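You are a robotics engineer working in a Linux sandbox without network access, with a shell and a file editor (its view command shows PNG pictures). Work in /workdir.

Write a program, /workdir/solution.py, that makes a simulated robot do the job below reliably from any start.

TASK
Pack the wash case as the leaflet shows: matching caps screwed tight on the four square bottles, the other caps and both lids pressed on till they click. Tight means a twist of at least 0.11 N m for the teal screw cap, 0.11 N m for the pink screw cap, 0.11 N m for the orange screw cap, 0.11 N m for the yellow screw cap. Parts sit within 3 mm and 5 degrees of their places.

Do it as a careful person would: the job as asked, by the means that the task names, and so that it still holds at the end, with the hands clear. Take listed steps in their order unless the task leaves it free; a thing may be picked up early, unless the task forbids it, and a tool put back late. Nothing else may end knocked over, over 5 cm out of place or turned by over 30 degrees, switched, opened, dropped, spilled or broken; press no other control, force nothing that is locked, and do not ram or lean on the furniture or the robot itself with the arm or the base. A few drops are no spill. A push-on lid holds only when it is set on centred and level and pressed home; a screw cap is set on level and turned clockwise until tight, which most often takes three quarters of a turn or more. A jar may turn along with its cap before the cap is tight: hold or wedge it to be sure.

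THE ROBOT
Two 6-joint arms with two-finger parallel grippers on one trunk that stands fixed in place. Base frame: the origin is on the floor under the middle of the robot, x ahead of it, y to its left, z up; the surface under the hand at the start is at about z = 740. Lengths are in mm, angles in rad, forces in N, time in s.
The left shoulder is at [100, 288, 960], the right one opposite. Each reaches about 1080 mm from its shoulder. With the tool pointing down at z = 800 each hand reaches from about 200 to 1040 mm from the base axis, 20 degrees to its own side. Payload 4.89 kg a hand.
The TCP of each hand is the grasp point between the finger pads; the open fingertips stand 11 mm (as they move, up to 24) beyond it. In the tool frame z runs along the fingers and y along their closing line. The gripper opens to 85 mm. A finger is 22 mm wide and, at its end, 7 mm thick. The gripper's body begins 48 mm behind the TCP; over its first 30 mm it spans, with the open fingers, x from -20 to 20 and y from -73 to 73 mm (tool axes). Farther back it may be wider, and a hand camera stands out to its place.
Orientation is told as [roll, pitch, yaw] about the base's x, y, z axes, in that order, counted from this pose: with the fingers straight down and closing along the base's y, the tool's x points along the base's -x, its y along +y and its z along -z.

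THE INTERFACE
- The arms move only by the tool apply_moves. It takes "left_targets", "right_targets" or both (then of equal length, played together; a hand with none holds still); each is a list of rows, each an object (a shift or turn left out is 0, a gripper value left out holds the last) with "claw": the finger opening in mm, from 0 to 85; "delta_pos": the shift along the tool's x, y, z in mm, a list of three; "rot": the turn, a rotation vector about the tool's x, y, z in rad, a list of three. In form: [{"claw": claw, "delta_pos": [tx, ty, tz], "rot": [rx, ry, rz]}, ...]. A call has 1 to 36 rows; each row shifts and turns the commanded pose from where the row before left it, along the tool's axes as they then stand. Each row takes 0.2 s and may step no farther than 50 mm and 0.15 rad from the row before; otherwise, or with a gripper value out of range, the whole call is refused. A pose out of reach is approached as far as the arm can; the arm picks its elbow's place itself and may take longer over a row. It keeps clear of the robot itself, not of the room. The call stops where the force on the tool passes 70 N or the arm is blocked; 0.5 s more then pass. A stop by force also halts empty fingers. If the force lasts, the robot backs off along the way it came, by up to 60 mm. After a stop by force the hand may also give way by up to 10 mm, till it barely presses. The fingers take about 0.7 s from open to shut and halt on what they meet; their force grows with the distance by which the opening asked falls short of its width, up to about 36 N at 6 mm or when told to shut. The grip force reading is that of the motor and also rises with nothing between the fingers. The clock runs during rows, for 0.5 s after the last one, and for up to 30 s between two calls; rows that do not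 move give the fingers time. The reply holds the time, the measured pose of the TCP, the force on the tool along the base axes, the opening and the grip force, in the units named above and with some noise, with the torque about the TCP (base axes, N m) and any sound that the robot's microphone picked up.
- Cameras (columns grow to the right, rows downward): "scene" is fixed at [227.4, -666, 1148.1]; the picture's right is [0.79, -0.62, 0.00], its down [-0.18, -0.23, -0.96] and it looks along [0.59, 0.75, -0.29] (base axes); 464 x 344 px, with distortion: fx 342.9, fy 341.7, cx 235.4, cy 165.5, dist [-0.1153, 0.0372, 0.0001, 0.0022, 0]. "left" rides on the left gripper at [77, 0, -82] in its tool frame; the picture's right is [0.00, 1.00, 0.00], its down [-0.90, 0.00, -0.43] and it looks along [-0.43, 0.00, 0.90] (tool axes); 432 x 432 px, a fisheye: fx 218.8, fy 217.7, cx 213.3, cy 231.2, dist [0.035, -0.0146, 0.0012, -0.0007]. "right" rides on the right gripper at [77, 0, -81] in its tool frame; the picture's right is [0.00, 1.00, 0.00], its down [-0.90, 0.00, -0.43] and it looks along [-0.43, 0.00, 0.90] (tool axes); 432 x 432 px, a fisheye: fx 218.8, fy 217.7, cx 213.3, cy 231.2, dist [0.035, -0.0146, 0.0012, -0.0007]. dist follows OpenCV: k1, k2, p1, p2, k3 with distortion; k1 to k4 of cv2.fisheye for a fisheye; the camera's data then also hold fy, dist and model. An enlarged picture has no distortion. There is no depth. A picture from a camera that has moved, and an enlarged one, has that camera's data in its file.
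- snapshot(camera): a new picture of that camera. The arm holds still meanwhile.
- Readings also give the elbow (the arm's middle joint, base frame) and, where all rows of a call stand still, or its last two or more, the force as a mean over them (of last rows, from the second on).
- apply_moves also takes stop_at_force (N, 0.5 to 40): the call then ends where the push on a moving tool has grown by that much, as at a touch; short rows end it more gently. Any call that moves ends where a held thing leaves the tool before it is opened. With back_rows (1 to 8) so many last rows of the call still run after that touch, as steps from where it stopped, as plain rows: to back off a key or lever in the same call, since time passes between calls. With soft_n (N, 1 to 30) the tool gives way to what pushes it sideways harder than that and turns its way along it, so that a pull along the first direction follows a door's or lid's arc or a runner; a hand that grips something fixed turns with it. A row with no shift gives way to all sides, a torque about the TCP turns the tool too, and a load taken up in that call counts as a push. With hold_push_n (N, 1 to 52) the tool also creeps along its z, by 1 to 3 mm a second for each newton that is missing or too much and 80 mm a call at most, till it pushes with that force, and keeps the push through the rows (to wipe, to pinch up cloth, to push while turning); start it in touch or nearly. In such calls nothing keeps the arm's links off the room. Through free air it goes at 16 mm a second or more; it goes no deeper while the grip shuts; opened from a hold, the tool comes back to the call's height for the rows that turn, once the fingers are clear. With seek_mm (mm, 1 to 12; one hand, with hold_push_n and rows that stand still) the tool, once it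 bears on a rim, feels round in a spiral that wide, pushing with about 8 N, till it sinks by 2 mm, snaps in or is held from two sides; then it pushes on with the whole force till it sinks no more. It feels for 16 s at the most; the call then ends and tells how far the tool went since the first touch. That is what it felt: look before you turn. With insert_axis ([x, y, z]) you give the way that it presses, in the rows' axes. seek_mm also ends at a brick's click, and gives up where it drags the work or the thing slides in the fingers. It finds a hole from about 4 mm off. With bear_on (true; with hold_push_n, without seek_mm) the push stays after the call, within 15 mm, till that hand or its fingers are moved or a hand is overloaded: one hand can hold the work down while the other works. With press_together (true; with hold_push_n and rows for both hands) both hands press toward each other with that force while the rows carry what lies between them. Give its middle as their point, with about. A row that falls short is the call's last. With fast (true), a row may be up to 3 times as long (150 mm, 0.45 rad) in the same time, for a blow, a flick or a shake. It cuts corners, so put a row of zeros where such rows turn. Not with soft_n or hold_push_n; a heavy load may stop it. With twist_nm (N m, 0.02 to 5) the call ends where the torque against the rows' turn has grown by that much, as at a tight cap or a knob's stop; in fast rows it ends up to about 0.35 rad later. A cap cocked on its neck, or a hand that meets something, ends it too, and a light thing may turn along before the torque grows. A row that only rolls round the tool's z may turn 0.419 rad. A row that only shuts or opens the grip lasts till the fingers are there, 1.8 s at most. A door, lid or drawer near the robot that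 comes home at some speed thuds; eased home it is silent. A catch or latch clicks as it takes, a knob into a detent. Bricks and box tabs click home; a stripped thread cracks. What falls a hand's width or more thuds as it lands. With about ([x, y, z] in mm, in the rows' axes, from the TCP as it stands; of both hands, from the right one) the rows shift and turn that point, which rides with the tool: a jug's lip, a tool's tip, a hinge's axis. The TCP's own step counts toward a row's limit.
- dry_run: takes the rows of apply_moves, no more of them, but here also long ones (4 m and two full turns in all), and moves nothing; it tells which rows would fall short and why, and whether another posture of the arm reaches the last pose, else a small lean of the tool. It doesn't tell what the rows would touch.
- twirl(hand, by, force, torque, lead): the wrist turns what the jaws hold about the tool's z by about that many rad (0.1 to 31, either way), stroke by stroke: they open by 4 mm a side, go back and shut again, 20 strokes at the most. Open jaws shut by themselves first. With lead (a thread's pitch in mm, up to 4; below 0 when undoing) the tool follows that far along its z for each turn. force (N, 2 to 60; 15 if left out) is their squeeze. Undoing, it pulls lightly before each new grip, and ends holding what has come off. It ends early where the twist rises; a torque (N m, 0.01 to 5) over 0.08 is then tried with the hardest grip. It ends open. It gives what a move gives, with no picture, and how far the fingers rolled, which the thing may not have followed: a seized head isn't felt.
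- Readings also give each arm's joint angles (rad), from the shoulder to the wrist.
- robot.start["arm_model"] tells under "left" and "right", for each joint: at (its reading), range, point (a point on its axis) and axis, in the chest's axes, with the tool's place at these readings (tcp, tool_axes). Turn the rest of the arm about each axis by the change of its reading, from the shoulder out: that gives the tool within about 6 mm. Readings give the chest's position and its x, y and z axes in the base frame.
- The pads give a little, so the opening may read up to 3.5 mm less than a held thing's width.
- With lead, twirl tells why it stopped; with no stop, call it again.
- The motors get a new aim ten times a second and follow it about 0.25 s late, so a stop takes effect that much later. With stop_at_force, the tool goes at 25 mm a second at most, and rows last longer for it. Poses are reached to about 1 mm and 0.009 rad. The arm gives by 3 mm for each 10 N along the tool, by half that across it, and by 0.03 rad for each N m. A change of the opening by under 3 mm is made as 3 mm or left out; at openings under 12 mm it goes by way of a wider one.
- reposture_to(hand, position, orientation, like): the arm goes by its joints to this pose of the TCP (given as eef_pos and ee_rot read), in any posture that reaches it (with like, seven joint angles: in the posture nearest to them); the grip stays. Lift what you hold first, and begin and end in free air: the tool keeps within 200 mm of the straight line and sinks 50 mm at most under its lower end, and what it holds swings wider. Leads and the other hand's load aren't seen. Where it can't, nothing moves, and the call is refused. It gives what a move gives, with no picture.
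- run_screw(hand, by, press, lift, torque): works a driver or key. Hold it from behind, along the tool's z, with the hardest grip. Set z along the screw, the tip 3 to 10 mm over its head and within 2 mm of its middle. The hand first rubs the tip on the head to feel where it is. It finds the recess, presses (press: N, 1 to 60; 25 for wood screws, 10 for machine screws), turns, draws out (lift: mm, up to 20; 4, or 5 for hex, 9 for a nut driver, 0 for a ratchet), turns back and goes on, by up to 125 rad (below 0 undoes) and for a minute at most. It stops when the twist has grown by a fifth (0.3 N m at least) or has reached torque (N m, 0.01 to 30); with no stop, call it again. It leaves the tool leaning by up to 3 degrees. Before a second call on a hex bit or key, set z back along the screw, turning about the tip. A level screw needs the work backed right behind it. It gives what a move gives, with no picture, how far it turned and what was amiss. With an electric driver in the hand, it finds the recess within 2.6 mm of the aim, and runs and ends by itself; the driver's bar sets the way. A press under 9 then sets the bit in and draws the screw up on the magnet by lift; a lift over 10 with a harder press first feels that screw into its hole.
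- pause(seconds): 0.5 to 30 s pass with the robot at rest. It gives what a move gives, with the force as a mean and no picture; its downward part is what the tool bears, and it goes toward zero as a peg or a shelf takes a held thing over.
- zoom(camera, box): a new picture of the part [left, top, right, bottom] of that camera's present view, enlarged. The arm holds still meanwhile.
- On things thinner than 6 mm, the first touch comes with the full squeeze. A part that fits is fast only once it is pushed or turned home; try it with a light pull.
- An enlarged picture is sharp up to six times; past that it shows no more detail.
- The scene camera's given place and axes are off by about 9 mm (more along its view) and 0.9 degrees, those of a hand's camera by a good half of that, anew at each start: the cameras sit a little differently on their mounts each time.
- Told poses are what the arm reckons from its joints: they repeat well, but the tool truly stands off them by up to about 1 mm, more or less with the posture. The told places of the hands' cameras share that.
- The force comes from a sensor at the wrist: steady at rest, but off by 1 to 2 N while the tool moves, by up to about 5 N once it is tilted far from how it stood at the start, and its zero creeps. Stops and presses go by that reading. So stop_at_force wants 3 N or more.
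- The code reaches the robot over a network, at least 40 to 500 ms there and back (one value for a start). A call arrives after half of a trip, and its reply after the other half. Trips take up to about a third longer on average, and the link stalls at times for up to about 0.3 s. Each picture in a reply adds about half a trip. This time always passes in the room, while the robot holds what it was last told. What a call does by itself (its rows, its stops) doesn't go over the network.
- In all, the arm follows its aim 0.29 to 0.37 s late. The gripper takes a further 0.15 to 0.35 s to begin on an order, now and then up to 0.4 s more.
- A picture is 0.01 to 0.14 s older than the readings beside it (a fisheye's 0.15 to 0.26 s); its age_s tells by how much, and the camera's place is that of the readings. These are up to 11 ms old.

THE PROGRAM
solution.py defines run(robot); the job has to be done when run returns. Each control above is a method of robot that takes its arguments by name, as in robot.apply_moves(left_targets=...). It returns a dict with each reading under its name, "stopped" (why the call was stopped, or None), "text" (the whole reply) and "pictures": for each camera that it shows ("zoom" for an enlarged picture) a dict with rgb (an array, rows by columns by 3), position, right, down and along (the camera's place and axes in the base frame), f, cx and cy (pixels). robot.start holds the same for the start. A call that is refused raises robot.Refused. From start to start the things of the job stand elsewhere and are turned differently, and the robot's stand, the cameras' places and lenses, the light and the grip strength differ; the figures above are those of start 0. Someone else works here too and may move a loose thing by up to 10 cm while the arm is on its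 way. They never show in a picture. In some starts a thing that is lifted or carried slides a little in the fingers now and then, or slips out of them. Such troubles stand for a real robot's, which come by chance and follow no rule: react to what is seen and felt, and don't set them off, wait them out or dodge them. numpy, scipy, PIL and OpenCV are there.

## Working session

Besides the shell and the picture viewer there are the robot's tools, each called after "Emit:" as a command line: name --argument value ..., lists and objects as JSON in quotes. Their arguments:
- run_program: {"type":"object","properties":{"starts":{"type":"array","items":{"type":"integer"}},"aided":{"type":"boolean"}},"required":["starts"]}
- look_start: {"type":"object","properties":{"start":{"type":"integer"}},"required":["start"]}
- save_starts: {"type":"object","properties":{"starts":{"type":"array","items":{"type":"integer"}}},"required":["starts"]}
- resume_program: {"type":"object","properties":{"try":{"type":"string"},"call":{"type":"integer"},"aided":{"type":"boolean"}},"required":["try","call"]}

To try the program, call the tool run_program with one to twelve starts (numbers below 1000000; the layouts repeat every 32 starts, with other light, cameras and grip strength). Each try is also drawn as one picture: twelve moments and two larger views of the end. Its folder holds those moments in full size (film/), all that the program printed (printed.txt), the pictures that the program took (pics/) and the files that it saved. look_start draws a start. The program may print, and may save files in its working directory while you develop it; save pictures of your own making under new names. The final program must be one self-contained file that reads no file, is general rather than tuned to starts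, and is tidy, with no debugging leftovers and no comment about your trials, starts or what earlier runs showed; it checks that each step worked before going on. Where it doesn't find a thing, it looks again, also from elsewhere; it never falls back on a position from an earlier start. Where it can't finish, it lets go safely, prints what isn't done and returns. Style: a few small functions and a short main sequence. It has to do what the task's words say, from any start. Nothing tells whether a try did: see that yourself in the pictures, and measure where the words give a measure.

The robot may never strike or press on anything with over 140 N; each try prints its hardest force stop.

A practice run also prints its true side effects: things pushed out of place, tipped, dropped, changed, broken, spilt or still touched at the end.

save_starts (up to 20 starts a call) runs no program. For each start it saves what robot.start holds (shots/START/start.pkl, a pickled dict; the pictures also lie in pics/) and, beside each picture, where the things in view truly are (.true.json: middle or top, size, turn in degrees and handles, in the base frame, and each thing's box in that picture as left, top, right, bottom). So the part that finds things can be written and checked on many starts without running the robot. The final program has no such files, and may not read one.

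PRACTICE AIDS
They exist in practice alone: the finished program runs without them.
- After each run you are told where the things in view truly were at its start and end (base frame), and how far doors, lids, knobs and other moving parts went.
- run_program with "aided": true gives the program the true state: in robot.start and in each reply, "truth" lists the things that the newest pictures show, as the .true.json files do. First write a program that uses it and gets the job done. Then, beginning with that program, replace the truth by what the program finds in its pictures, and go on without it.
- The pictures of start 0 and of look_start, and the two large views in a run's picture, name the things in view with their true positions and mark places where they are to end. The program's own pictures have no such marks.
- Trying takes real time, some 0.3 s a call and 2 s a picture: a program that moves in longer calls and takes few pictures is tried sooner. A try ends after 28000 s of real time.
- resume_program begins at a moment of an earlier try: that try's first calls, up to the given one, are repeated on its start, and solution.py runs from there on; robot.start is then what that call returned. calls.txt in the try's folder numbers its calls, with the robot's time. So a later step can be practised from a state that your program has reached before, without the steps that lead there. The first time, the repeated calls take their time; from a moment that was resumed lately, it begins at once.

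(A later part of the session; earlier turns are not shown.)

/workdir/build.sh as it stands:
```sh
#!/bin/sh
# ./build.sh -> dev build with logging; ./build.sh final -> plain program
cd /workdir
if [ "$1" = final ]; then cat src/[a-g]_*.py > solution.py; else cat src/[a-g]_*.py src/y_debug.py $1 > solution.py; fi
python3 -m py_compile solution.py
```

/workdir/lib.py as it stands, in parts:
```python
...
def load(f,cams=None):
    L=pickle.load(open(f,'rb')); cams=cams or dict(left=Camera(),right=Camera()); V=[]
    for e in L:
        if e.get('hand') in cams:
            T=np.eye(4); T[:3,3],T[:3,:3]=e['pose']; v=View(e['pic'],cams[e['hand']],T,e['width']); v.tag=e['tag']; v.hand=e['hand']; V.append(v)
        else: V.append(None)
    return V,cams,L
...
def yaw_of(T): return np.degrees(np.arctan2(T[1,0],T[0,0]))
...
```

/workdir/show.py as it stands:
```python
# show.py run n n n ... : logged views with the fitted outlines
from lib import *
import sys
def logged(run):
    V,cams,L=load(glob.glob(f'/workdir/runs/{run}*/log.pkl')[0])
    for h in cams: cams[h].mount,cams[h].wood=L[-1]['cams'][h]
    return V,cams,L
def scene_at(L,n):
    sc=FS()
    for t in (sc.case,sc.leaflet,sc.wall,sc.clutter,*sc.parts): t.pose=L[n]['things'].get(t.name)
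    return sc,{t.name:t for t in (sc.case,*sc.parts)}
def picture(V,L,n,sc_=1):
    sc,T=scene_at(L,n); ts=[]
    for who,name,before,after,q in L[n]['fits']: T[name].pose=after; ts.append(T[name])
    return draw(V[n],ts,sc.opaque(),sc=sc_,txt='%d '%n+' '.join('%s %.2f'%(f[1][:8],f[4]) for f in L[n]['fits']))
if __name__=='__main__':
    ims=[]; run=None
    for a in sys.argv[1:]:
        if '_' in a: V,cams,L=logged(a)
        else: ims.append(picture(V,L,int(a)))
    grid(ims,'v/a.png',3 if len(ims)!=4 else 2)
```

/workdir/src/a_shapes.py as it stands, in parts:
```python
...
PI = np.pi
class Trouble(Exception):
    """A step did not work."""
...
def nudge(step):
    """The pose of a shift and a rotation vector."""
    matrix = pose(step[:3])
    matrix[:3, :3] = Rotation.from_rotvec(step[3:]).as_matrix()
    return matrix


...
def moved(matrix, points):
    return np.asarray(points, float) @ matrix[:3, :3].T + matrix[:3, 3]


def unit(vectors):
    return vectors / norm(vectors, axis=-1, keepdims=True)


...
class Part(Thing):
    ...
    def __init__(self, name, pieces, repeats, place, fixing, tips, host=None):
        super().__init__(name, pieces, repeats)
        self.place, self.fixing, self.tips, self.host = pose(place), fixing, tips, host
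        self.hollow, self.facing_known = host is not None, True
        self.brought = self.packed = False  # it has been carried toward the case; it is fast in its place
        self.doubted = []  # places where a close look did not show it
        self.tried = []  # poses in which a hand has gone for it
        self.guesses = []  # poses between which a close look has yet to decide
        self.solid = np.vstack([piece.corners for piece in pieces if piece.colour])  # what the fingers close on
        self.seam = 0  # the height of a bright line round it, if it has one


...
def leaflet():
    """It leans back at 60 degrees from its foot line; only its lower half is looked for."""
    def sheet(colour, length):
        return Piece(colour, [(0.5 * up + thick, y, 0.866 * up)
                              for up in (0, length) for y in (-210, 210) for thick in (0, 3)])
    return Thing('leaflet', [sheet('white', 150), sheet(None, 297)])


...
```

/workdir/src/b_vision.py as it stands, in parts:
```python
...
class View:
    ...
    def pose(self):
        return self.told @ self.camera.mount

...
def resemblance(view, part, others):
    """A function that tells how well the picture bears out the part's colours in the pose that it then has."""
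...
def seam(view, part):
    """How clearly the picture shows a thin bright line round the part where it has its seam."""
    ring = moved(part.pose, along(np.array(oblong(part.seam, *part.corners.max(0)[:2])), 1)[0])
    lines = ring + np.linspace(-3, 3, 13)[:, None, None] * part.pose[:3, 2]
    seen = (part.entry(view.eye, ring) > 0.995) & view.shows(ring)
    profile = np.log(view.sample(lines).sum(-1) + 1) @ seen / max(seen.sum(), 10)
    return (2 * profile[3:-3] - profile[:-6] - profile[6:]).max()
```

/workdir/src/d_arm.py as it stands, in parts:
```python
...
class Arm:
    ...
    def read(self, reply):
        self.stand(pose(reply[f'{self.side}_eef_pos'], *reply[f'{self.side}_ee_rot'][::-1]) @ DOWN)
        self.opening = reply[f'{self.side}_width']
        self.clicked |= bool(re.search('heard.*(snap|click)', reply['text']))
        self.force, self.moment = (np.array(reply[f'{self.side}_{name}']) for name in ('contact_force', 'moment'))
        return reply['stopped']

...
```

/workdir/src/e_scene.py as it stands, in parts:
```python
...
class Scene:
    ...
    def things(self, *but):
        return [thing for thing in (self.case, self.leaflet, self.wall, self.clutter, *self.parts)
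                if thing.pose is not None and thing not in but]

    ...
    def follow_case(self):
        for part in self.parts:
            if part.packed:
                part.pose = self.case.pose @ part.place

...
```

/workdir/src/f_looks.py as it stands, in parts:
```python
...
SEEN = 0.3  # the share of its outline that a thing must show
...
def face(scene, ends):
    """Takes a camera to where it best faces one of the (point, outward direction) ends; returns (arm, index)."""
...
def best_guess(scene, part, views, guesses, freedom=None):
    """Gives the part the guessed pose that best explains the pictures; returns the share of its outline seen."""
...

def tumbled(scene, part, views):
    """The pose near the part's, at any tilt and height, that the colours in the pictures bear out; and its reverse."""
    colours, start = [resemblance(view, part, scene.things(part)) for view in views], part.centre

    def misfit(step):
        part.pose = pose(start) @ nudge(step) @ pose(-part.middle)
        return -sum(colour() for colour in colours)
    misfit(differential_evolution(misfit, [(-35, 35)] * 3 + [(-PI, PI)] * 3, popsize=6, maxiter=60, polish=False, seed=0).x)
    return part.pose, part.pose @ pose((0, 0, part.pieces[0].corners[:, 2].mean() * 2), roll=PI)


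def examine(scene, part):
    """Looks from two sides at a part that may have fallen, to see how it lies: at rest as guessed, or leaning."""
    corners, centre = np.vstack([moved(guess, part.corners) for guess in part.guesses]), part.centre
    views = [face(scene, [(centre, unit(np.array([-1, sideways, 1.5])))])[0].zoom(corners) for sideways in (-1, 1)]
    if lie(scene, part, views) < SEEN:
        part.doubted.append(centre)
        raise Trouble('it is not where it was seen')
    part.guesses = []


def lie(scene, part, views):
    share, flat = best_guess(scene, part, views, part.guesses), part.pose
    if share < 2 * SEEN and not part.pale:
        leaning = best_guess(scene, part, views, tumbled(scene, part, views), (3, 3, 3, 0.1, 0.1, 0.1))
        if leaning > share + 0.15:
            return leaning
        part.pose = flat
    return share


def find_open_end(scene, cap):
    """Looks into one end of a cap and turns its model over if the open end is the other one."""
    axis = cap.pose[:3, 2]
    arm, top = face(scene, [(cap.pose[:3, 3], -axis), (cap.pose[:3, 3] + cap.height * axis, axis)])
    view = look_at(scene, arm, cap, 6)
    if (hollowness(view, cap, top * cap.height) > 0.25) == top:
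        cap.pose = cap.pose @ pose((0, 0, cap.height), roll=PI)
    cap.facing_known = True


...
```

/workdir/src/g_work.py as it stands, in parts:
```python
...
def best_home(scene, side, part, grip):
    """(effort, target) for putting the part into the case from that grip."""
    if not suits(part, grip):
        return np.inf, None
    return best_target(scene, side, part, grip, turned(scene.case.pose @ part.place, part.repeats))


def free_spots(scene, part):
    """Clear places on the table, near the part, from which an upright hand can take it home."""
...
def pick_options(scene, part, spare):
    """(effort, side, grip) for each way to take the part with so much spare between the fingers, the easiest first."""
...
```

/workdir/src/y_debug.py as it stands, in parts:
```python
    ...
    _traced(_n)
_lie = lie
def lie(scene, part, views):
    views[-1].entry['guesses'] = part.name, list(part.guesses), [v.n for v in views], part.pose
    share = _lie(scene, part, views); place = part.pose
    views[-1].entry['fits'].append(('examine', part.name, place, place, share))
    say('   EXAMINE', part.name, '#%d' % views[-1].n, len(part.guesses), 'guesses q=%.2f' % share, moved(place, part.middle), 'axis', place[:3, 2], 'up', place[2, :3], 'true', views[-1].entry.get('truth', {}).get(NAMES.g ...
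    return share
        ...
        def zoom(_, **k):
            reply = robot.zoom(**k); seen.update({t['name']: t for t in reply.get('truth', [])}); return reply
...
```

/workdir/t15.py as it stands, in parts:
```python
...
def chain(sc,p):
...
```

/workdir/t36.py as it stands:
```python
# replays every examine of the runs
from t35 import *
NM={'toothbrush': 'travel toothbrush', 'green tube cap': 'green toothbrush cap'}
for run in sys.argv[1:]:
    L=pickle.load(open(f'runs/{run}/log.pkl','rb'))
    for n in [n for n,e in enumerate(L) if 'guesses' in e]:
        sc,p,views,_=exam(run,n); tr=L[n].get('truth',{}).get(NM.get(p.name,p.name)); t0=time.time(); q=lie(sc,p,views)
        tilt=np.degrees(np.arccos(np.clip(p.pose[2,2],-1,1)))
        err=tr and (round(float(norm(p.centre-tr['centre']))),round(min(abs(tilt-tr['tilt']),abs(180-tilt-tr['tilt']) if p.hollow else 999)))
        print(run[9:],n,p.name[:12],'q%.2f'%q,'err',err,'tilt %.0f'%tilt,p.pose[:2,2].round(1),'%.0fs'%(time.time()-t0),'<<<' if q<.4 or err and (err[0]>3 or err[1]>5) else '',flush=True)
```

```bash
cd /workdir && cp -r src src_023b && python3 - <<'E'
import re
p='src/f_looks.py'; s=open(p).read()
a=s.index('def tumbled('); b=s.index('def find_open_end(')
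s=s[:a]+'''def tumbled(scene, part, views):
    """Poses near the part's, at any tilt and height, that the colours in the pictures bear out, and their reverses."""
    colours, start, poses = [resemblance(view, part, scene.things(part)) for view in views], part.centre, []
    reverse = pose((0, 0, part.pieces[0].corners[:, 2].mean() * 2), roll=PI)

    def misfit(step):
        part.pose = pose(start) @ nudge(step) @ pose(-part.middle)
        return -sum(colour() for colour in colours)

    bounds = [(-35, 35)] * 3 + [(-PI, PI)] * 3
    for seed in range(4):
        misfit(differential_evolution(misfit, bounds, popsize=6, maxiter=60, polish=False, seed=seed).x)
        poses += [part.pose, part.pose @ reverse]
    return poses


def settle_pose(scene, part, views):
    """Gives the part the best of its guessed poses of rest, or else a leaning one; returns the share seen."""
    share, flat = best_guess(scene, part, views, part.guesses), part.pose
    if share < 2 * SEEN and not part.pale:
        leaning = best_guess(scene, part, views, tumbled(scene, part, views), (3, 3, 3, 0.2, 0.2, 0.2))
        if leaning > share + 0.15:
            return leaning
        part.pose = flat
    return share


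def examine(scene, part):
    """Looks from two sides at a part that may have fallen, to see how it lies."""
    corners, centre = np.vstack([moved(guess, part.corners) for guess in part.guesses]), part.centre
    views = [face(scene, [(centre, unit(np.array([-1, sideways, 1.5])))])[0].zoom(corners) for sideways in (-1, 1)]
    if settle_pose(scene, part, views) < SEEN:
        part.doubted.append(centre)
        raise Trouble('it is not where it was seen')
    part.guesses = []


'''+s[b:]
open(p,'w').write(s)
p='src/b_vision.py'; s=open(p).read()
s=s.replace('''shows a thin bright line round''','''shows a thin line round''').replace("return (2 * profile[3:-3] - profile[:-6] - profile[6:]).max()","return abs(2 * profile[3:-3] - profile[:-6] - profile[6:]).max()")
open(p,'w').write(s)
p='src/a_shapes.py'; s=open(p).read()
s=s.replace("the height of a bright line round it","the height of a thin line round it")
open(p,'w').write(s)
p='src/y_debug.py'; s=open(p).read()
s=s.replace("_lie = lie\ndef lie(","_lie = settle_pose\ndef settle_pose(")
open(p,'w').write(s)
s=open('t36.py').read().replace('q=lie(','q=settle_pose('); open('t36.py','w').write(s)
E
cat t35.py | head -30; export OMP_NUM_THREADS=1; (python3 t36.py 023_start114 023_start119 023_start121 > v/t36a.txt 2>&1 &  python3 t36.py 023_start123 023_start128 023_start129 > v/t36b.txt 2>&1; wait); cat v/t36a.txt v/t36b.txt
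```

```text
# examine pictures: all guesses with their scores.  t35.py run n [n...]
from show import *
def exam(run,n,cache={}):
    if run not in cache: cache.clear(); cache[run]=logged(run)
    V,cams,L=cache[run]; name,G,ns,P=L[n]['guesses']; sc,T=scene_at(L,n); p=T[name]; p.pose=P; p.guesses=G
    return sc,p,[V[k] for k in ns],L[n].get('truth',{}).get(name)
if __name__=='__main__':
  ims=[]
  for a in sys.argv[1:]:
    if '_' in a: run=a; continue
    sc,p,views,tr=exam(run,int(a)); pts=p.centre+lattice((-70,-70,0),(70,70,0),1.5); print(run,a,tr); best=-1
    for p.pose in p.guesses:
        q=fit(p,views,slack(p),sc.things(p),6); print('   q %.2f col %5d'%(q,sum(resemblance(v,p,pts) for v in views)),p.centre.round(),p.pose[:3,2].round(1))
        if q>best: best,B=q,p.pose
    p.pose=B; ims+=[draw(v,[p],sc.things(p),sc=.7,txt='%s %.2f'%(a,best)) for v in views]
  grid(ims,'v/a.png',4)
114 52 shower gel b q0.74 err (1, 0) tilt 90 [ 0.3 -1. ] 3s 
114 94 pink screw c q0.94 err (2, 0) tilt 0 [0. 0.] 0s 
114 149 toothbrush q0.98 err (2, 0) tilt 90 [-0.3  0.9] 1s 
114 177 cream pot q0.50 err (1, 0) tilt 0 [-0. -0.] 1s 
114 191 cream pot q0.51 err (1, 0) tilt 0 [-0. -0.] 1s 
114 205 cream pot q0.50 err (1, 0) tilt 0 [-0. -0.] 1s 
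114 246 lip balm q1.00 err (1, 0) tilt 90 [-0.8  0.5] 1s 
114 271 green tube c q1.00 err None tilt 90 [-1. -0.] 0s 
114 289 green tube c q1.00 err None tilt 90 [-1.  0.] 0s 
114 320 purple spray q0.74 err (1, 0) tilt 0 [-0. -0.] 0s 
119 56 shower gel b q0.74 err (1, 0) tilt 90 [-0.3  0.9] 3s 
119 118 yellow screw q0.99 err (2, 3) tilt 90 [-0.4  0.9] 0s 
119 153 cream pot q0.48 err (1, 0) tilt 0 [-0. -0.] 1s 
119 169 cream pot q0.48 err (1, 0) tilt 0 [-0. -0.] 1s 
119 188 cream pot q0.46 err (1, 0) tilt 90 [ 0.1 -1. ] 1s 
119 214 spray bottle q0.82 err (2, 0) tilt 90 [-0.9 -0.5] 1s 
119 255 soap case q0.50 err (3, 15) tilt 44 [ 0.2 -0.7] 8s <<<
119 301 lip balm q0.95 err (2, 0) tilt 90 [-0.  1.] 1s 
119 361 green tube c q1.00 err None tilt 0 [-0.  0.] 0s 
119 461 white pot li q0.33 err (153, 90) tilt 90 [-1.   0.1] 1s <<<
119 478 white pot li q0.12 err (137, 90) tilt 90 [-1.  -0.1] 1s <<<
119 494 white pot li q0.13 err (137, 90) tilt 90 [-1.  -0.1] 1s <<<
119 525 purple spray q0.87 err (2, 0) tilt 0 [-0.  0.] 1s 
121 45 conditioner  q0.74 err (1, 0) tilt 90 [0.1 1. ] 3s 
121 87 teal screw c q0.98 err (1, 0) tilt 90 [-0.4 -0.9] 0s 
121 113 pink screw c q1.00 err (0, 0) tilt 0 [ 0. -0.] 0s 
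121 131 pink screw c q0.81 err (1, 3) tilt 90 [ 1.  -0.3] 0s 
121 176 orange screw q0.95 err (2, 0) tilt 0 [-0.  0.] 0s 
121 230 spray bottle q0.89 err (1, 0) tilt 90 [ 0.7 -0.7] 1s 
121 276 lip balm q0.97 err (1, 0) tilt 90 [-0.3 -1. ] 1s 
121 301 green tube c q0.96 err None tilt 90 [-0.8  0.6] 0s 
121 313 white pot li q0.72 err (1, 0) tilt 0 [ 0. -0.] 0s 
121 331 white pot li q0.14 err (638, 0) tilt 90 [-0. -1.] 0s <<<
121 345 white pot li q0.14 err (638, 0) tilt 90 [-0. -1.] 0s <<<
121 359 white pot li q0.14 err (638, 0) tilt 90 [-0. -1.] 0s <<<
123 38 shampoo bott q0.74 err (2, 0) tilt 90 [-0.9 -0.4] 3s 
123 76 lotion bottl q0.70 err (2, 0) tilt 90 [ 0.4 -0.9] 3s 
123 127 teal screw c q0.87 err (0, 3) tilt 90 [ 0. -1.] 0s 
123 163 orange screw q0.71 err (0, 0) tilt 0 [0. 0.] 0s 
123 188 toothbrush q0.85 err (1, 0) tilt 90 [-0.7 -0.7] 1s 
123 201 cream pot q0.42 err (3, 0) tilt 0 [-0.  0.] 1s 
123 213 cream pot q0.42 err (3, 0) tilt 0 [-0. -0.] 1s 
123 225 cream pot q0.14 err (400, 90) tilt 90 [ 0. -1.] 1s <<<
123 252 spray bottle q0.68 err (1, 0) tilt 90 [ 0.6 -0.8] 1s 
123 306 soap case q0.92 err (2, 68) tilt 56 [ 0.8 -0.2] 7s <<<
123 320 soap case q0.93 err (1, 0) tilt 124 [-0.8  0.2] 8s 
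123 334 soap case q0.96 err (1, 0) tilt 124 [-0.8  0.2] 10s 
123 361 lip balm q0.95 err (1, 0) tilt 90 [0.4 0.9] 1s 
128 38 shampoo bott q0.78 err (1, 0) tilt 90 [0.8 0.7] 3s 
128 94 pink screw c q0.99 err (1, 3) tilt 90 [-0.6  0.8] 0s 
128 123 orange screw q0.97 err (2, 0) tilt 0 [-0. -0.] 0s 
128 159 toothbrush q0.99 err (1, 0) tilt 90 [ 1. -0.] 1s 
128 187 cream pot q0.53 err (1, 0) tilt 0 [-0. -0.] 1s 
128 201 cream pot q0.53 err (1, 0) tilt 0 [ 0. -0.] 1s 
128 215 cream pot q0.53 err (1, 0) tilt 0 [ 0. -0.] 1s 
128 242 spray bottle q0.89 err (1, 0) tilt 90 [1.  0.2] 1s 
128 293 soap case q0.94 err (2, 0) tilt 0 [0. 0.] 1s 
128 317 lip balm q0.91 err (1, 0) tilt 90 [1.  0.1] 1s 
128 346 green tube c q1.00 err None tilt 90 [-1. -0.] 0s 
129 45 conditioner  q0.74 err (1, 0) tilt 90 [-0.3  0.9] 3s 
129 73 shower gel b q0.68 err (1, 0) tilt 0 [-0.  0.] 2s 
129 104 teal screw c q0.91 err (1, 1) tilt 90 [-0.4  0.9] 0s 
129 133 pink screw c q0.98 err (1, 0) tilt 0 [-0. -0.] 0s 
129 162 orange screw q0.93 err (2, 0) tilt 0 [0. 0.] 0s 
129 202 toothbrush q0.92 err (1, 0) tilt 90 [-1.   0.1] 1s 
129 253 cream pot q0.47 err (1, 0) tilt 90 [1.  0.2] 1s 
129 281 spray bottle q0.79 err (1, 0) tilt 90 [-0.9 -0.4] 1s 
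129 305 soap case q1.00 err (1, 0) tilt 90 [1.  0.3] 2s 
```

```bash
cd /workdir && cat t15.py t27.py t29.py t33.py; cat v/fails.txt | head -c 600; ls runs | tr '\n' ' '
```

```text
from lib import *
import sys
def prep(s,upto):
    tr=truth(s); sc=FS(); sc.case.pose=tpose(tr['wash case']); sc.wall.pose[1,3]=max(576,max(t['centre'][1] for t in tr.values())+60); sc.leaflet.pose=pose((950,0,TABLE))
    for i,p in enumerate(sc.parts):
        n=NAMES.get(p.name,p.name)
        if n in tr: p.pose=tpose(tr[n])
        p.packed=i<upto
    sc.follow_case(); return sc,tr
def chain(sc,p):
    txt=''
    try:
        for k in range(4):
            side,grip=choose_grip(sc,p); c,t=best_home(sc,side,p,grip); txt+='%s%d'%(side[0],round(np.degrees(np.arccos(min(1,-(p.pose@grip)[2,2])))))
            if np.isfinite(c): return txt
            c,p.pose=best_rest(sc,side,p,grip,free_spots(sc,p)); txt+='>'
        return txt+'LOOP'
    except Trouble as e: return txt+'FAIL'
if __name__=='__main__':
  rng=np.random.default_rng(int(sys.argv[1]))
  for s in range(int(sys.argv[1]),32,4):
    sc,tr=prep(s,13); p=sc.parts[13]; out=[]; t0=time.time()
    for n in ('teal screw cap','pink screw cap','lotion bottle','lip balm','soap case'):
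        c=tr[n]['centre']; yaw=rng.uniform(-PI,PI); p.pose=pose((*c[:2],TABLE),yaw)@resting(p,(1,0,0))
        if sc.leaflet.distance(p.centre[None])[0]<20: continue
        t=chain(sc,p); out.append(t+(' %s'%[c[:2],round(np.degrees(yaw)),sc.wall.pose[1,3]] if 'FAIL' in t or 'LOOP' in t else ''))
    print(s,'%.0fs'%(time.time()-t0),' | '.join(out),flush=True)
# planner check on the scenes that runs found
from show import *
from t15 import chain
for run in sys.argv[1:]:
    L=pickle.load(open(f'{run}/log.pkl','rb'))
    n=next(n for n,e in enumerate(L) if 'bottle' in e['tag']); sc,T=scene_at(L,n); out=[]; t0=time.time()
    ymax=max(p.centre[1] for p in sc.parts if p.pose is not None)
    for p in sc.parts:
        if p.pose is None: out.append('-'); continue
        if 'tube' in p.name and abs(p.pose[2,2])<.5:
            keep=p.pose; a=chain(sc,p); p.pose=keep@pose((0,0,p.height),roll=PI); out.append('[%s|%s]'%(a,chain(sc,p)))
        else: out.append(chain(sc,p))
        p.packed=True; sc.follow_case()
    print(run[5:],'%.0fs'%(time.time()-t0),'wall',sc.wall.pose[1,3],'ymax %.0f'%ymax,' '.join(out),flush=True)
# later surveys of a run: what the finder makes of lost parts
from show import *
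import lib
run=sys.argv[1]; V,cams,L=logged(run)
tags=[e['tag'] for e in L]
ends=[i for i in range(1,len(L)) if tags[i-1]=='survey' and tags[i]!='survey']
for n in [ends[int(k)] for k in sys.argv[2:]]:
    a=n
    while tags[a-1]=='survey' and a>n-12: a-=1
    S=[v for v in V[a:n] if v.picture.get('model')=='fisheye']
    sc,T=scene_at(L,a); sc.case.pose=L[n]['things']['wash case']
    k=[p.name for p in sc.parts].index(tags[n])
    for i,p in enumerate(sc.parts): p.packed=i<k
    sc.parts[0].tried=[np.eye(4)]; sc.follow_case()
    t0=time.time(); find_parts(sc,TopView(S)); print(n,len(S),'%.0fs'%(time.time()-t0))
    for p in sc.unpacked():
        if p.pose is None: print(p.name,None)
        for g in p.guesses: print('  ',p.name,moved(g,p.middle).round(0),'axis',g[:3,2].round(2))
        if p.guesses and p.name==tags[n]:
            ims=[]; m=[i for i in range(n,n+4) if any(f[0]=='look_at' for f in L[i]['fits'])][0]
            keep=p.pose; pts=p.centre+lattice((-70,-70,0),(70,70,0),1.5)
            for p.pose in p.guesses[:12]:
                q=fit(p,[V[m]],slack(p),sc.things(p),6)
                ims.append(draw(V[m],[p],sc.things(p),sc=.7,txt='%.2f %d'%(q,resemblance(V[m],p,pts))))
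            grid(ims,'v/a.png',4)
# synthetic drops on real scenes: does the planner find a way home?
from show import *
import lib
def chain(sc,p):
    txt=''
    try:
        for k in range(5):
            side,grip,*spare=choose_grip(sc,p); c,t=best_home(sc,side,p,grip); txt+='%s%d'%(side[0],round(np.degrees(np.arccos(min(1,-(p.pose@grip)[2,2])))))+('(%d)'%spare[0] if spare and spare[0]<9 else '')
            if np.isfinite(c): return txt
            c,p.pose=best_rest(sc,side,p,grip,free_spots(sc,p)); txt+='>'
        return txt+'LOOP'
    except Trouble as e: return txt+'FAIL'
def scenes():
    if not glob.glob('scenes.pkl'):
        out={}
        for f in sorted(glob.glob('runs/01[78]*/log.pkl')+glob.glob('runs/02[23]*/log.pkl')):
            L=pickle.load(open(f,'rb')); n=next((n for n,e in enumerate(L) if 'bottle' in e['tag']),None)
            if n and len(L[n]['things'])==21: out[int(f.split('start')[1].split('/')[0])%32]=[dict(things=L[n]['things'])]
        pickle.dump(out,open('scenes.pkl','wb'))
    return pickle.load(open('scenes.pkl','rb'))
def dropped(s,k):
    rng=np.random.default_rng(s*100+k); sc,T=scene_at(scenes()[s],0)
    for q in sc.parts[:k]: q.packed=True
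    sc.follow_case(); p=sc.parts[k]; c=p.centre*(1,1,0)+(0,0,TABLE)
    ups=[(1,0,0)]*4+[(1,1,0)]*(p.repeats==4)+[(0,1,0)]*2*(p.repeats==2)+[(0,0,-1)]*3*p.hollow+[(0,0,-1)]*(p.name in('cream pot','soap case'))
    rest=pose(yaw=rng.uniform(-PI,PI))@resting(p,ups[rng.integers(len(ups))]); a=rng.uniform(-PI,PI); way=rng.uniform(20,110)
    pts=np.vstack([lattice(*(lambda v:(v.min(0),v.max(0)))(q.corners),4) for q in p.pieces]); p.pose=np.eye(4); pts=pts[p.distance(pts)<0.3]
    last=None
    for d in np.arange(0,way,2):
        P=pose(c+d*np.array([np.cos(a),np.sin(a),0]))@rest
        if clearance(moved(P,pts)[None],0,sc.things(p,sc.clutter))[0]>0.5: last=P
        elif last is not None:
            last=pose(-rng.uniform(0,12)*np.array([np.cos(a),np.sin(a),0]))@last if d>14 else last
            break
    p.pose=last; return sc,p
if __name__=='__main__':
    n=f=0; t0=time.time()
    for s in sorted(scenes())[int(sys.argv[1])::2]:
        for k in range(16):
            if (s+k)%int(sys.argv[2]) or (len(sys.argv)>3 and '%d:%d'%(s,k) not in sys.argv[3:]): continue
            sc,p=dropped(s,k)
            if p.pose is None: continue
            c,ax=p.centre.round(),p.pose[:3,2].round(1); t=chain(sc,p); n+=1
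            if 'FAIL' in t or 'LOOP' in t: f+=1
            print('%d:%d'%(s,k),p.name,t,c,ax,'wall',sc.wall.pose[1,3],'leaflet',sc.leaflet.pose[0,3],flush=True)
    print('TOTAL',f,'of',n,'%.0fs'%(time.time()-t0))
0:8 0:10 0:14 5:9 7:15 9:1 9:3 15:3 17:7 19:5 19:11 23:1 23:3 23:15 25:1 25:9 31:7 1:1 1:3 1:9 1:11 1:15 8:0 10:14 12:2 12:6 12:10 14:2 18:4 18:6 18:8 18:12 20:4 20:6 22:14 28:8 28:12 30:14
002_start1 004_start0 005_start26 006_start26 007_start26 008_start26 009_start26 010_start10 010_start2 010_start36 010_start45 010_start61 010_start9 011_start26 012_start26 012_start31 013_start26 013_start31 014_start26 015_start26 016_start100 016_start26 017_start101 017_start102 017_start103 017_start104 017_start105 017_start106 018_start103 018_start104 018_start107 018_start108 018_start109 018_start110 018_start111 018_start112 018_start113 018_start114 018_start115 018_start116 019_start103 020_start103 021_start112 022_start114 022_start117 022_start118 022_start119 022_start120 022_start121 022_start122 022_start123 022_start124 022_start125 022_start126 022_start127 023_start114 023_start119 023_start121 023_start123 023_start128 023_start129 
```

```bash
cd /workdir && sed -i 's/side,grip=choose_grip(sc,p); c,t=best_home(sc,side,p,grip); txt+=.%s%d.%(side\[0\],round(np.degrees(np.arccos(min(1,-(p.pose@grip)\[2,2\])))))$/side,grip,spare=choose_grip(sc,p); c,t=best_home(sc,side,p,grip); txt+="%s%d"%(side[0],round(np.degrees(np.arccos(min(1,-(p.pose@grip)[2,2])))))+("(%d)"%spare if spare<9 else "")/' t15.py && grep -n choose_grip t15.py && export OMP_NUM_THREADS=1 && (timeout 550 python3 t27.py runs/018_start1* > v/t27a.txt 2>&1 & timeout 550 python3 t27.py runs/022_start1* > v/t27b.txt 2>&1; wait); cat v/t27a.txt v/t27b.txt
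```

```text
14:            side,grip,spare=choose_grip(sc,p); c,t=best_home(sc,side,p,grip); txt+="%s%d"%(side[0],round(np.degrees(np.arccos(min(1,-(p.pose@grip)[2,2])))))+("(%d)"%spare if spare<9 else "")
018_start103 7s wall 583.0 ymax 433 l15 l0 l0 l15 l0 l0 r0 r0 l0 l0 l0 l30 r0 [l45>l0|l0>l45>l0] r0 r0 r0
018_start104 8s wall 687.0 ymax 450 l0 l0 l0 l0 l0 l0 l0 l0 l15 l30 l0 l0 l0 [l45>l0|l0>l45>l0] r15>l0 l0 r0>l0
018_start107 7s wall 683.0 ymax 529 l15 l0 l0 l0 r15>l0 l0 r0 l0 l0 l0 l0 l0 l0 [l45>l0|l0>l45>l0] l0 l0 r0
018_start108 8s wall 582.0 ymax 454 l15 l30 l0 l0 r15>r0 l15>l0 l0 l0 l0 l15 l15 l0 r0 [l45>l0|l0>l45>l0] l0 l0 r0
018_start109 7s wall 684.0 ymax 498 l0 l0 l0 l0 l0 l0 l0 l0 l0 l0 l0 l0 l0 [l45>l0|l0>l45>l0] r15>l0 l0 r0
018_start110 6s wall 583.0 ymax 385 l15 l0 l0 l0 r0 l0 r0 l0 l0 l0 l0 l0 l0 [l45>l0|l0>l45>l0] l0 r0 r0
018_start111 7s wall 575.0 ymax 435 l0 l15 r0 r0 r0 l0 l0 r15>r0 l0 l0 l0 l0 l15 [l30>l45>l0|l45>l0] l15>l0 r0 r0
018_start112 9s wall 584.0 ymax 432 l15 l0 l0 l15 r0 l15>l0 l15>l0 r0 l0 l0 r0 l15 l0 [l0>l45>l0|l45>l0] l0 r0 r0
018_start113 6s wall 572.0 ymax 447 l0 l30 l0 l0 l0 l0 r0 r0 l0 l0 l0 r0 l0 [l45>l0|l0>l45>l0] l0 l0 r0
018_start114 10s wall 632.0 ymax 469 l0 l0 l0 l0 r0>l0 l15>l0 l15>l0 r15>r0 l0 l15 l15 l0 l0 [l45>l0|l0>l45>l0] l0 r15>l0 r0
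018_start115 13s wall 582.0 ymax 408 l0 l0 l15 l0 r0 l15>l0 r0 l0 l0 l0 l0 l0 l0 [r45>l0|l0>r45>l0] l0 r0 r0
018_start116 8s wall 629.0 ymax 525 l0 l0 l0 l0 r0 l30>l0 r0 l0 l0 l0 l0 l0 l0 [r45>l0|r0>l45>l0] l0 r0 r0
022_start114 10s wall 632.0 ymax 469 l0 l0 l0 l0 r0>l0 l15>l0 l15>l0 r15>r0 l0 l15 l15 l0 l0 [l45>l0|l0>l45>l0] l0 r15>l0 r0
022_start117 8s wall 583.0 ymax 467 l0 r0 l0 l0 l0 l30>l0 r0 l0 l0 l0 l15 l0 r0 [l0>l45>l0|l45>l0] r0 l0 r0
022_start118 9s wall 632.0 ymax 487 l0 l0 l15 l0 l0 l15>l0 r0 l0 l0 l0 l0 l15 l0 [l0>l45>l0|l45>l0] l15>l0 r15>r0 r0
022_start119 7s wall 684.0 ymax 528 l0 l0 l0 l0 r0>l0 l0 l0 l0 l0 l0 l0 l0 l0 [l15>l45>l0|l15>l45>l0] l0 l0 r0
022_start120 7s wall 583.0 ymax 455 l0 l0 r0 l0 l0 l0 r0 r0 l0 l30 l0 r0 l0 [l45>l0|l0>l45>l0] r0 r0 r0
022_start121 11s wall 583.0 ymax 397 l0 l0 r0 l0 l15>l0 l15>l0 r0 l0 l0 l30 FAIL l0 l0 [l15>l45>l0|l45>l0] r15>r0 l15>l0 r0
022_start122 5s wall 629.0 ymax 425 l0 l0 l0 r0 l0 l0 l0 l0 l0 r0 l0 l0 l0 [l45>l0|l45>l0] l0 r0 r0
022_start123 9s wall 582.0 ymax 451 l0 l0 r0 l15 l0 l0 r0 l15>r0 l0 l0 l15 l30>l0 l0 [l45>l0|l15>l45>l0] r15>l0 r15>l0 r0
022_start124 7s wall 627.0 ymax 478 l0 l0 l15 r0 l0 l0 l0 r15>r0 l15 l0 l15 l0 l0 [l45>l0|l0>l45>l0] l0 r0 r0
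022_start125 5s wall 582.0 ymax 478 l0 l15 l0 l0 r0 l0 r0 l0 l0 l0 l30 l0 l0 [l45>l0|l45>l0] r0 r0 r0
022_start126 10s wall 633.0 ymax 492 l0 l0 l0 l15 l15>l0 l0 r15>l0 l0 l0 l15 l0 l15 l0 [l0>l45>l0|l0>l45>l0] l0 l15>l0 r0
022_start127 5s wall 642.0 ymax 522 l0 l0 l0 l15 l0 l0 r0 l0 l0 l0 l0 l0 l0 [l45>l0|r45>l0] l0 r0 r0
```

```bash
cd /workdir && cat t32.py; cat > t38.py <<'E'
from show import *
from t15 import chain
for run in ('022_start121','023_start121'):
    L=pickle.load(open(f'runs/{run}/log.pkl','rb'))
    n=next(n for n,e in enumerate(L) if 'bottle' in e['tag']); sc,T=scene_at(L,n)
    for p in sc.parts[:10]: p.packed=True
    sc.follow_case(); p=sc.parts[10]; print(p.name,p.centre,'case',sc.case.centre,yaw_of(sc.case.pose),'leaflet',sc.leaflet.pose[:3,3],'wall',sc.wall.pose[1,3])
    for spare in SPARES:
        o=pick_options(sc,p,spare); print(spare,len(o),[(round(c,1),s) for c,s,g in o[:6]])
        print('  home',[round(best_home(sc,s,p,g)[0],1) for c,s,g in o[:20]])
    print(free_spots(sc,p)); print(chain(sc,p))
E
python3 t38.py
```

```text
# why is there no grip? run, log index of the examine picture, part
from show import *
def scene_after(run,n,name):
    L=pickle.load(open(f'runs/{run}/log.pkl','rb')); sc,T=scene_at(L,n); p=T[name]
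    p.pose=[f for f in L[n]['fits'] if f[1]==name][-1][3]
    for q in sc.parts: q.packed=q.pose is not None and norm(q.pose[:3,3]-(sc.case.pose@q.place)[:3,3])<3
    return sc,p
CASES=[('023_start119',301,'lip balm'),('023_start121',131,'pink screw cap'),('023_start121',230,'spray bottle'),('023_start123',76,'lotion bottle'),('023_start128',242,'spray bottle'),('023_start129',202,'toothbrush')]
if __name__=='__main__':
  for run,n,name in CASES:
    sc,p=scene_after(run,n,name)
    print('==',run,name,p.centre.round(),'axis',p.pose[:3,2].round(2),'wall',sc.wall.pose[1,3],'leaflet',sc.leaflet.pose[:2,3],'options',[(round(c,1),s) for c,s,g in pick_options(sc,p)][:5],'spots',len(free_spots(sc,p)))
    G=np.array(list(grips(p,p.pose[2,:3]))); tools=p.pose@G
    for side in SIDES:
      st=strain(side,tools)
      for t,g,s in zip(tools,G,st):
        if np.isfinite(s) and coordinates(side,t)[5]>-9:
            gaps={th.name[:9]:round(float(room(side,t[None],width(p,g)+9,[th])[0])) for th in sc.things(p)+[sc.table]}
            print('  ',side[0],'f',t[:3,2].round(1),'yaw %.1f'%coordinates(side,t)[5],{k:v for k,v in gaps.items() if v<3})
spray bottle [ 890.784 -126.685  753.899] case [709.978  30.923 753.869] -90.80320336164408 leaflet [ 988. -108.  740.] wall 583.0
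9 0 []
  home []
4 0 []
  home []
-4 0 []
  home []
[array([ 630., -220.,  740.]), array([ 630., -250.,  740.]), array([ 600., -220.,  740.]), array([ 600., -250.,  740.]), array([ 570., -190.,  740.]), array([ 570., -220.,  740.]), array([ 570., -250.,  740.]), array([ 540., -160.,  740.]), array([ 540., -190.,  740.]), array([ 660., -220.,  740.])]
FAIL
spray bottle [933.885  25.127 777.243] case [765.072 -11.225 753.849] -90.14613849805399 leaflet [ 988. -108.  740.] wall 583.0
9 35 [(np.float64(2.8), 'left'), (np.float64(3.0), 'left'), (np.float64(3.3), 'left'), (np.float64(3.5), 'right'), (np.float64(3.5), 'left'), (np.float64(3.6), 'left')]
  home [np.float64(3.1), np.float64(3.1), np.float64(3.1), np.float64(3.5), np.float64(2.1), np.float64(3.1), np.float64(4.0), np.float64(2.1), np.float64(2.1), np.float64(2.6), np.float64(2.6), np.float64(3.5), np.float64(4.3), np.float64(3.5), np.float64(3.1), np.float64(2.6), np.float64(2.6), np.float64(4.0), np.float64(4.0), np.float64(3.2)]
4 35 [(np.float64(2.8), 'left'), (np.float64(3.0), 'left'), (np.float64(3.3), 'left'), (np.float64(3.5), 'right'), (np.float64(3.5), 'left'), (np.float64(3.6), 'left')]
  home [np.float64(3.1), np.float64(3.1), np.float64(3.1), np.float64(3.5), np.float64(2.1), np.float64(3.1), np.float64(4.0), np.float64(2.1), np.float64(2.1), np.float64(2.6), np.float64(2.6), np.float64(3.5), np.float64(4.3), np.float64(3.5), np.float64(3.1), np.float64(2.6), np.float64(2.6), np.float64(4.0), np.float64(4.0), np.float64(3.2)]
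-4 35 [(np.float64(2.8), 'left'), (np.float64(3.0), 'left'), (np.float64(3.3), 'left'), (np.float64(3.5), 'right'), (np.float64(3.5), 'left'), (np.float64(3.6), 'left')]
  home [np.float64(3.1), np.float64(3.1), np.float64(3.1), np.float64(3.5), np.float64(2.1), np.float64(3.1), np.float64(4.0), np.float64(2.1), np.float64(2.1), np.float64(2.6), np.float64(2.6), np.float64(3.5), np.float64(4.3), np.float64(3.5), np.float64(3.1), np.float64(2.6), np.float64(2.6), np.float64(4.0), np.float64(4.0), np.float64(3.2)]
[array([840., 230., 740.]), array([810., 230., 740.]), array([870., 260., 740.]), array([840., 260., 740.]), array([810., 260., 740.]), array([870., 290., 740.]), array([840., 290., 740.]), array([810., 290., 740.]), array([870., 320., 740.]), array([840., 320., 740.])]
l15
```

```bash
cd /workdir && ./build.sh && grep -c "dropped on purpose" solution.py
```

```text
0
```

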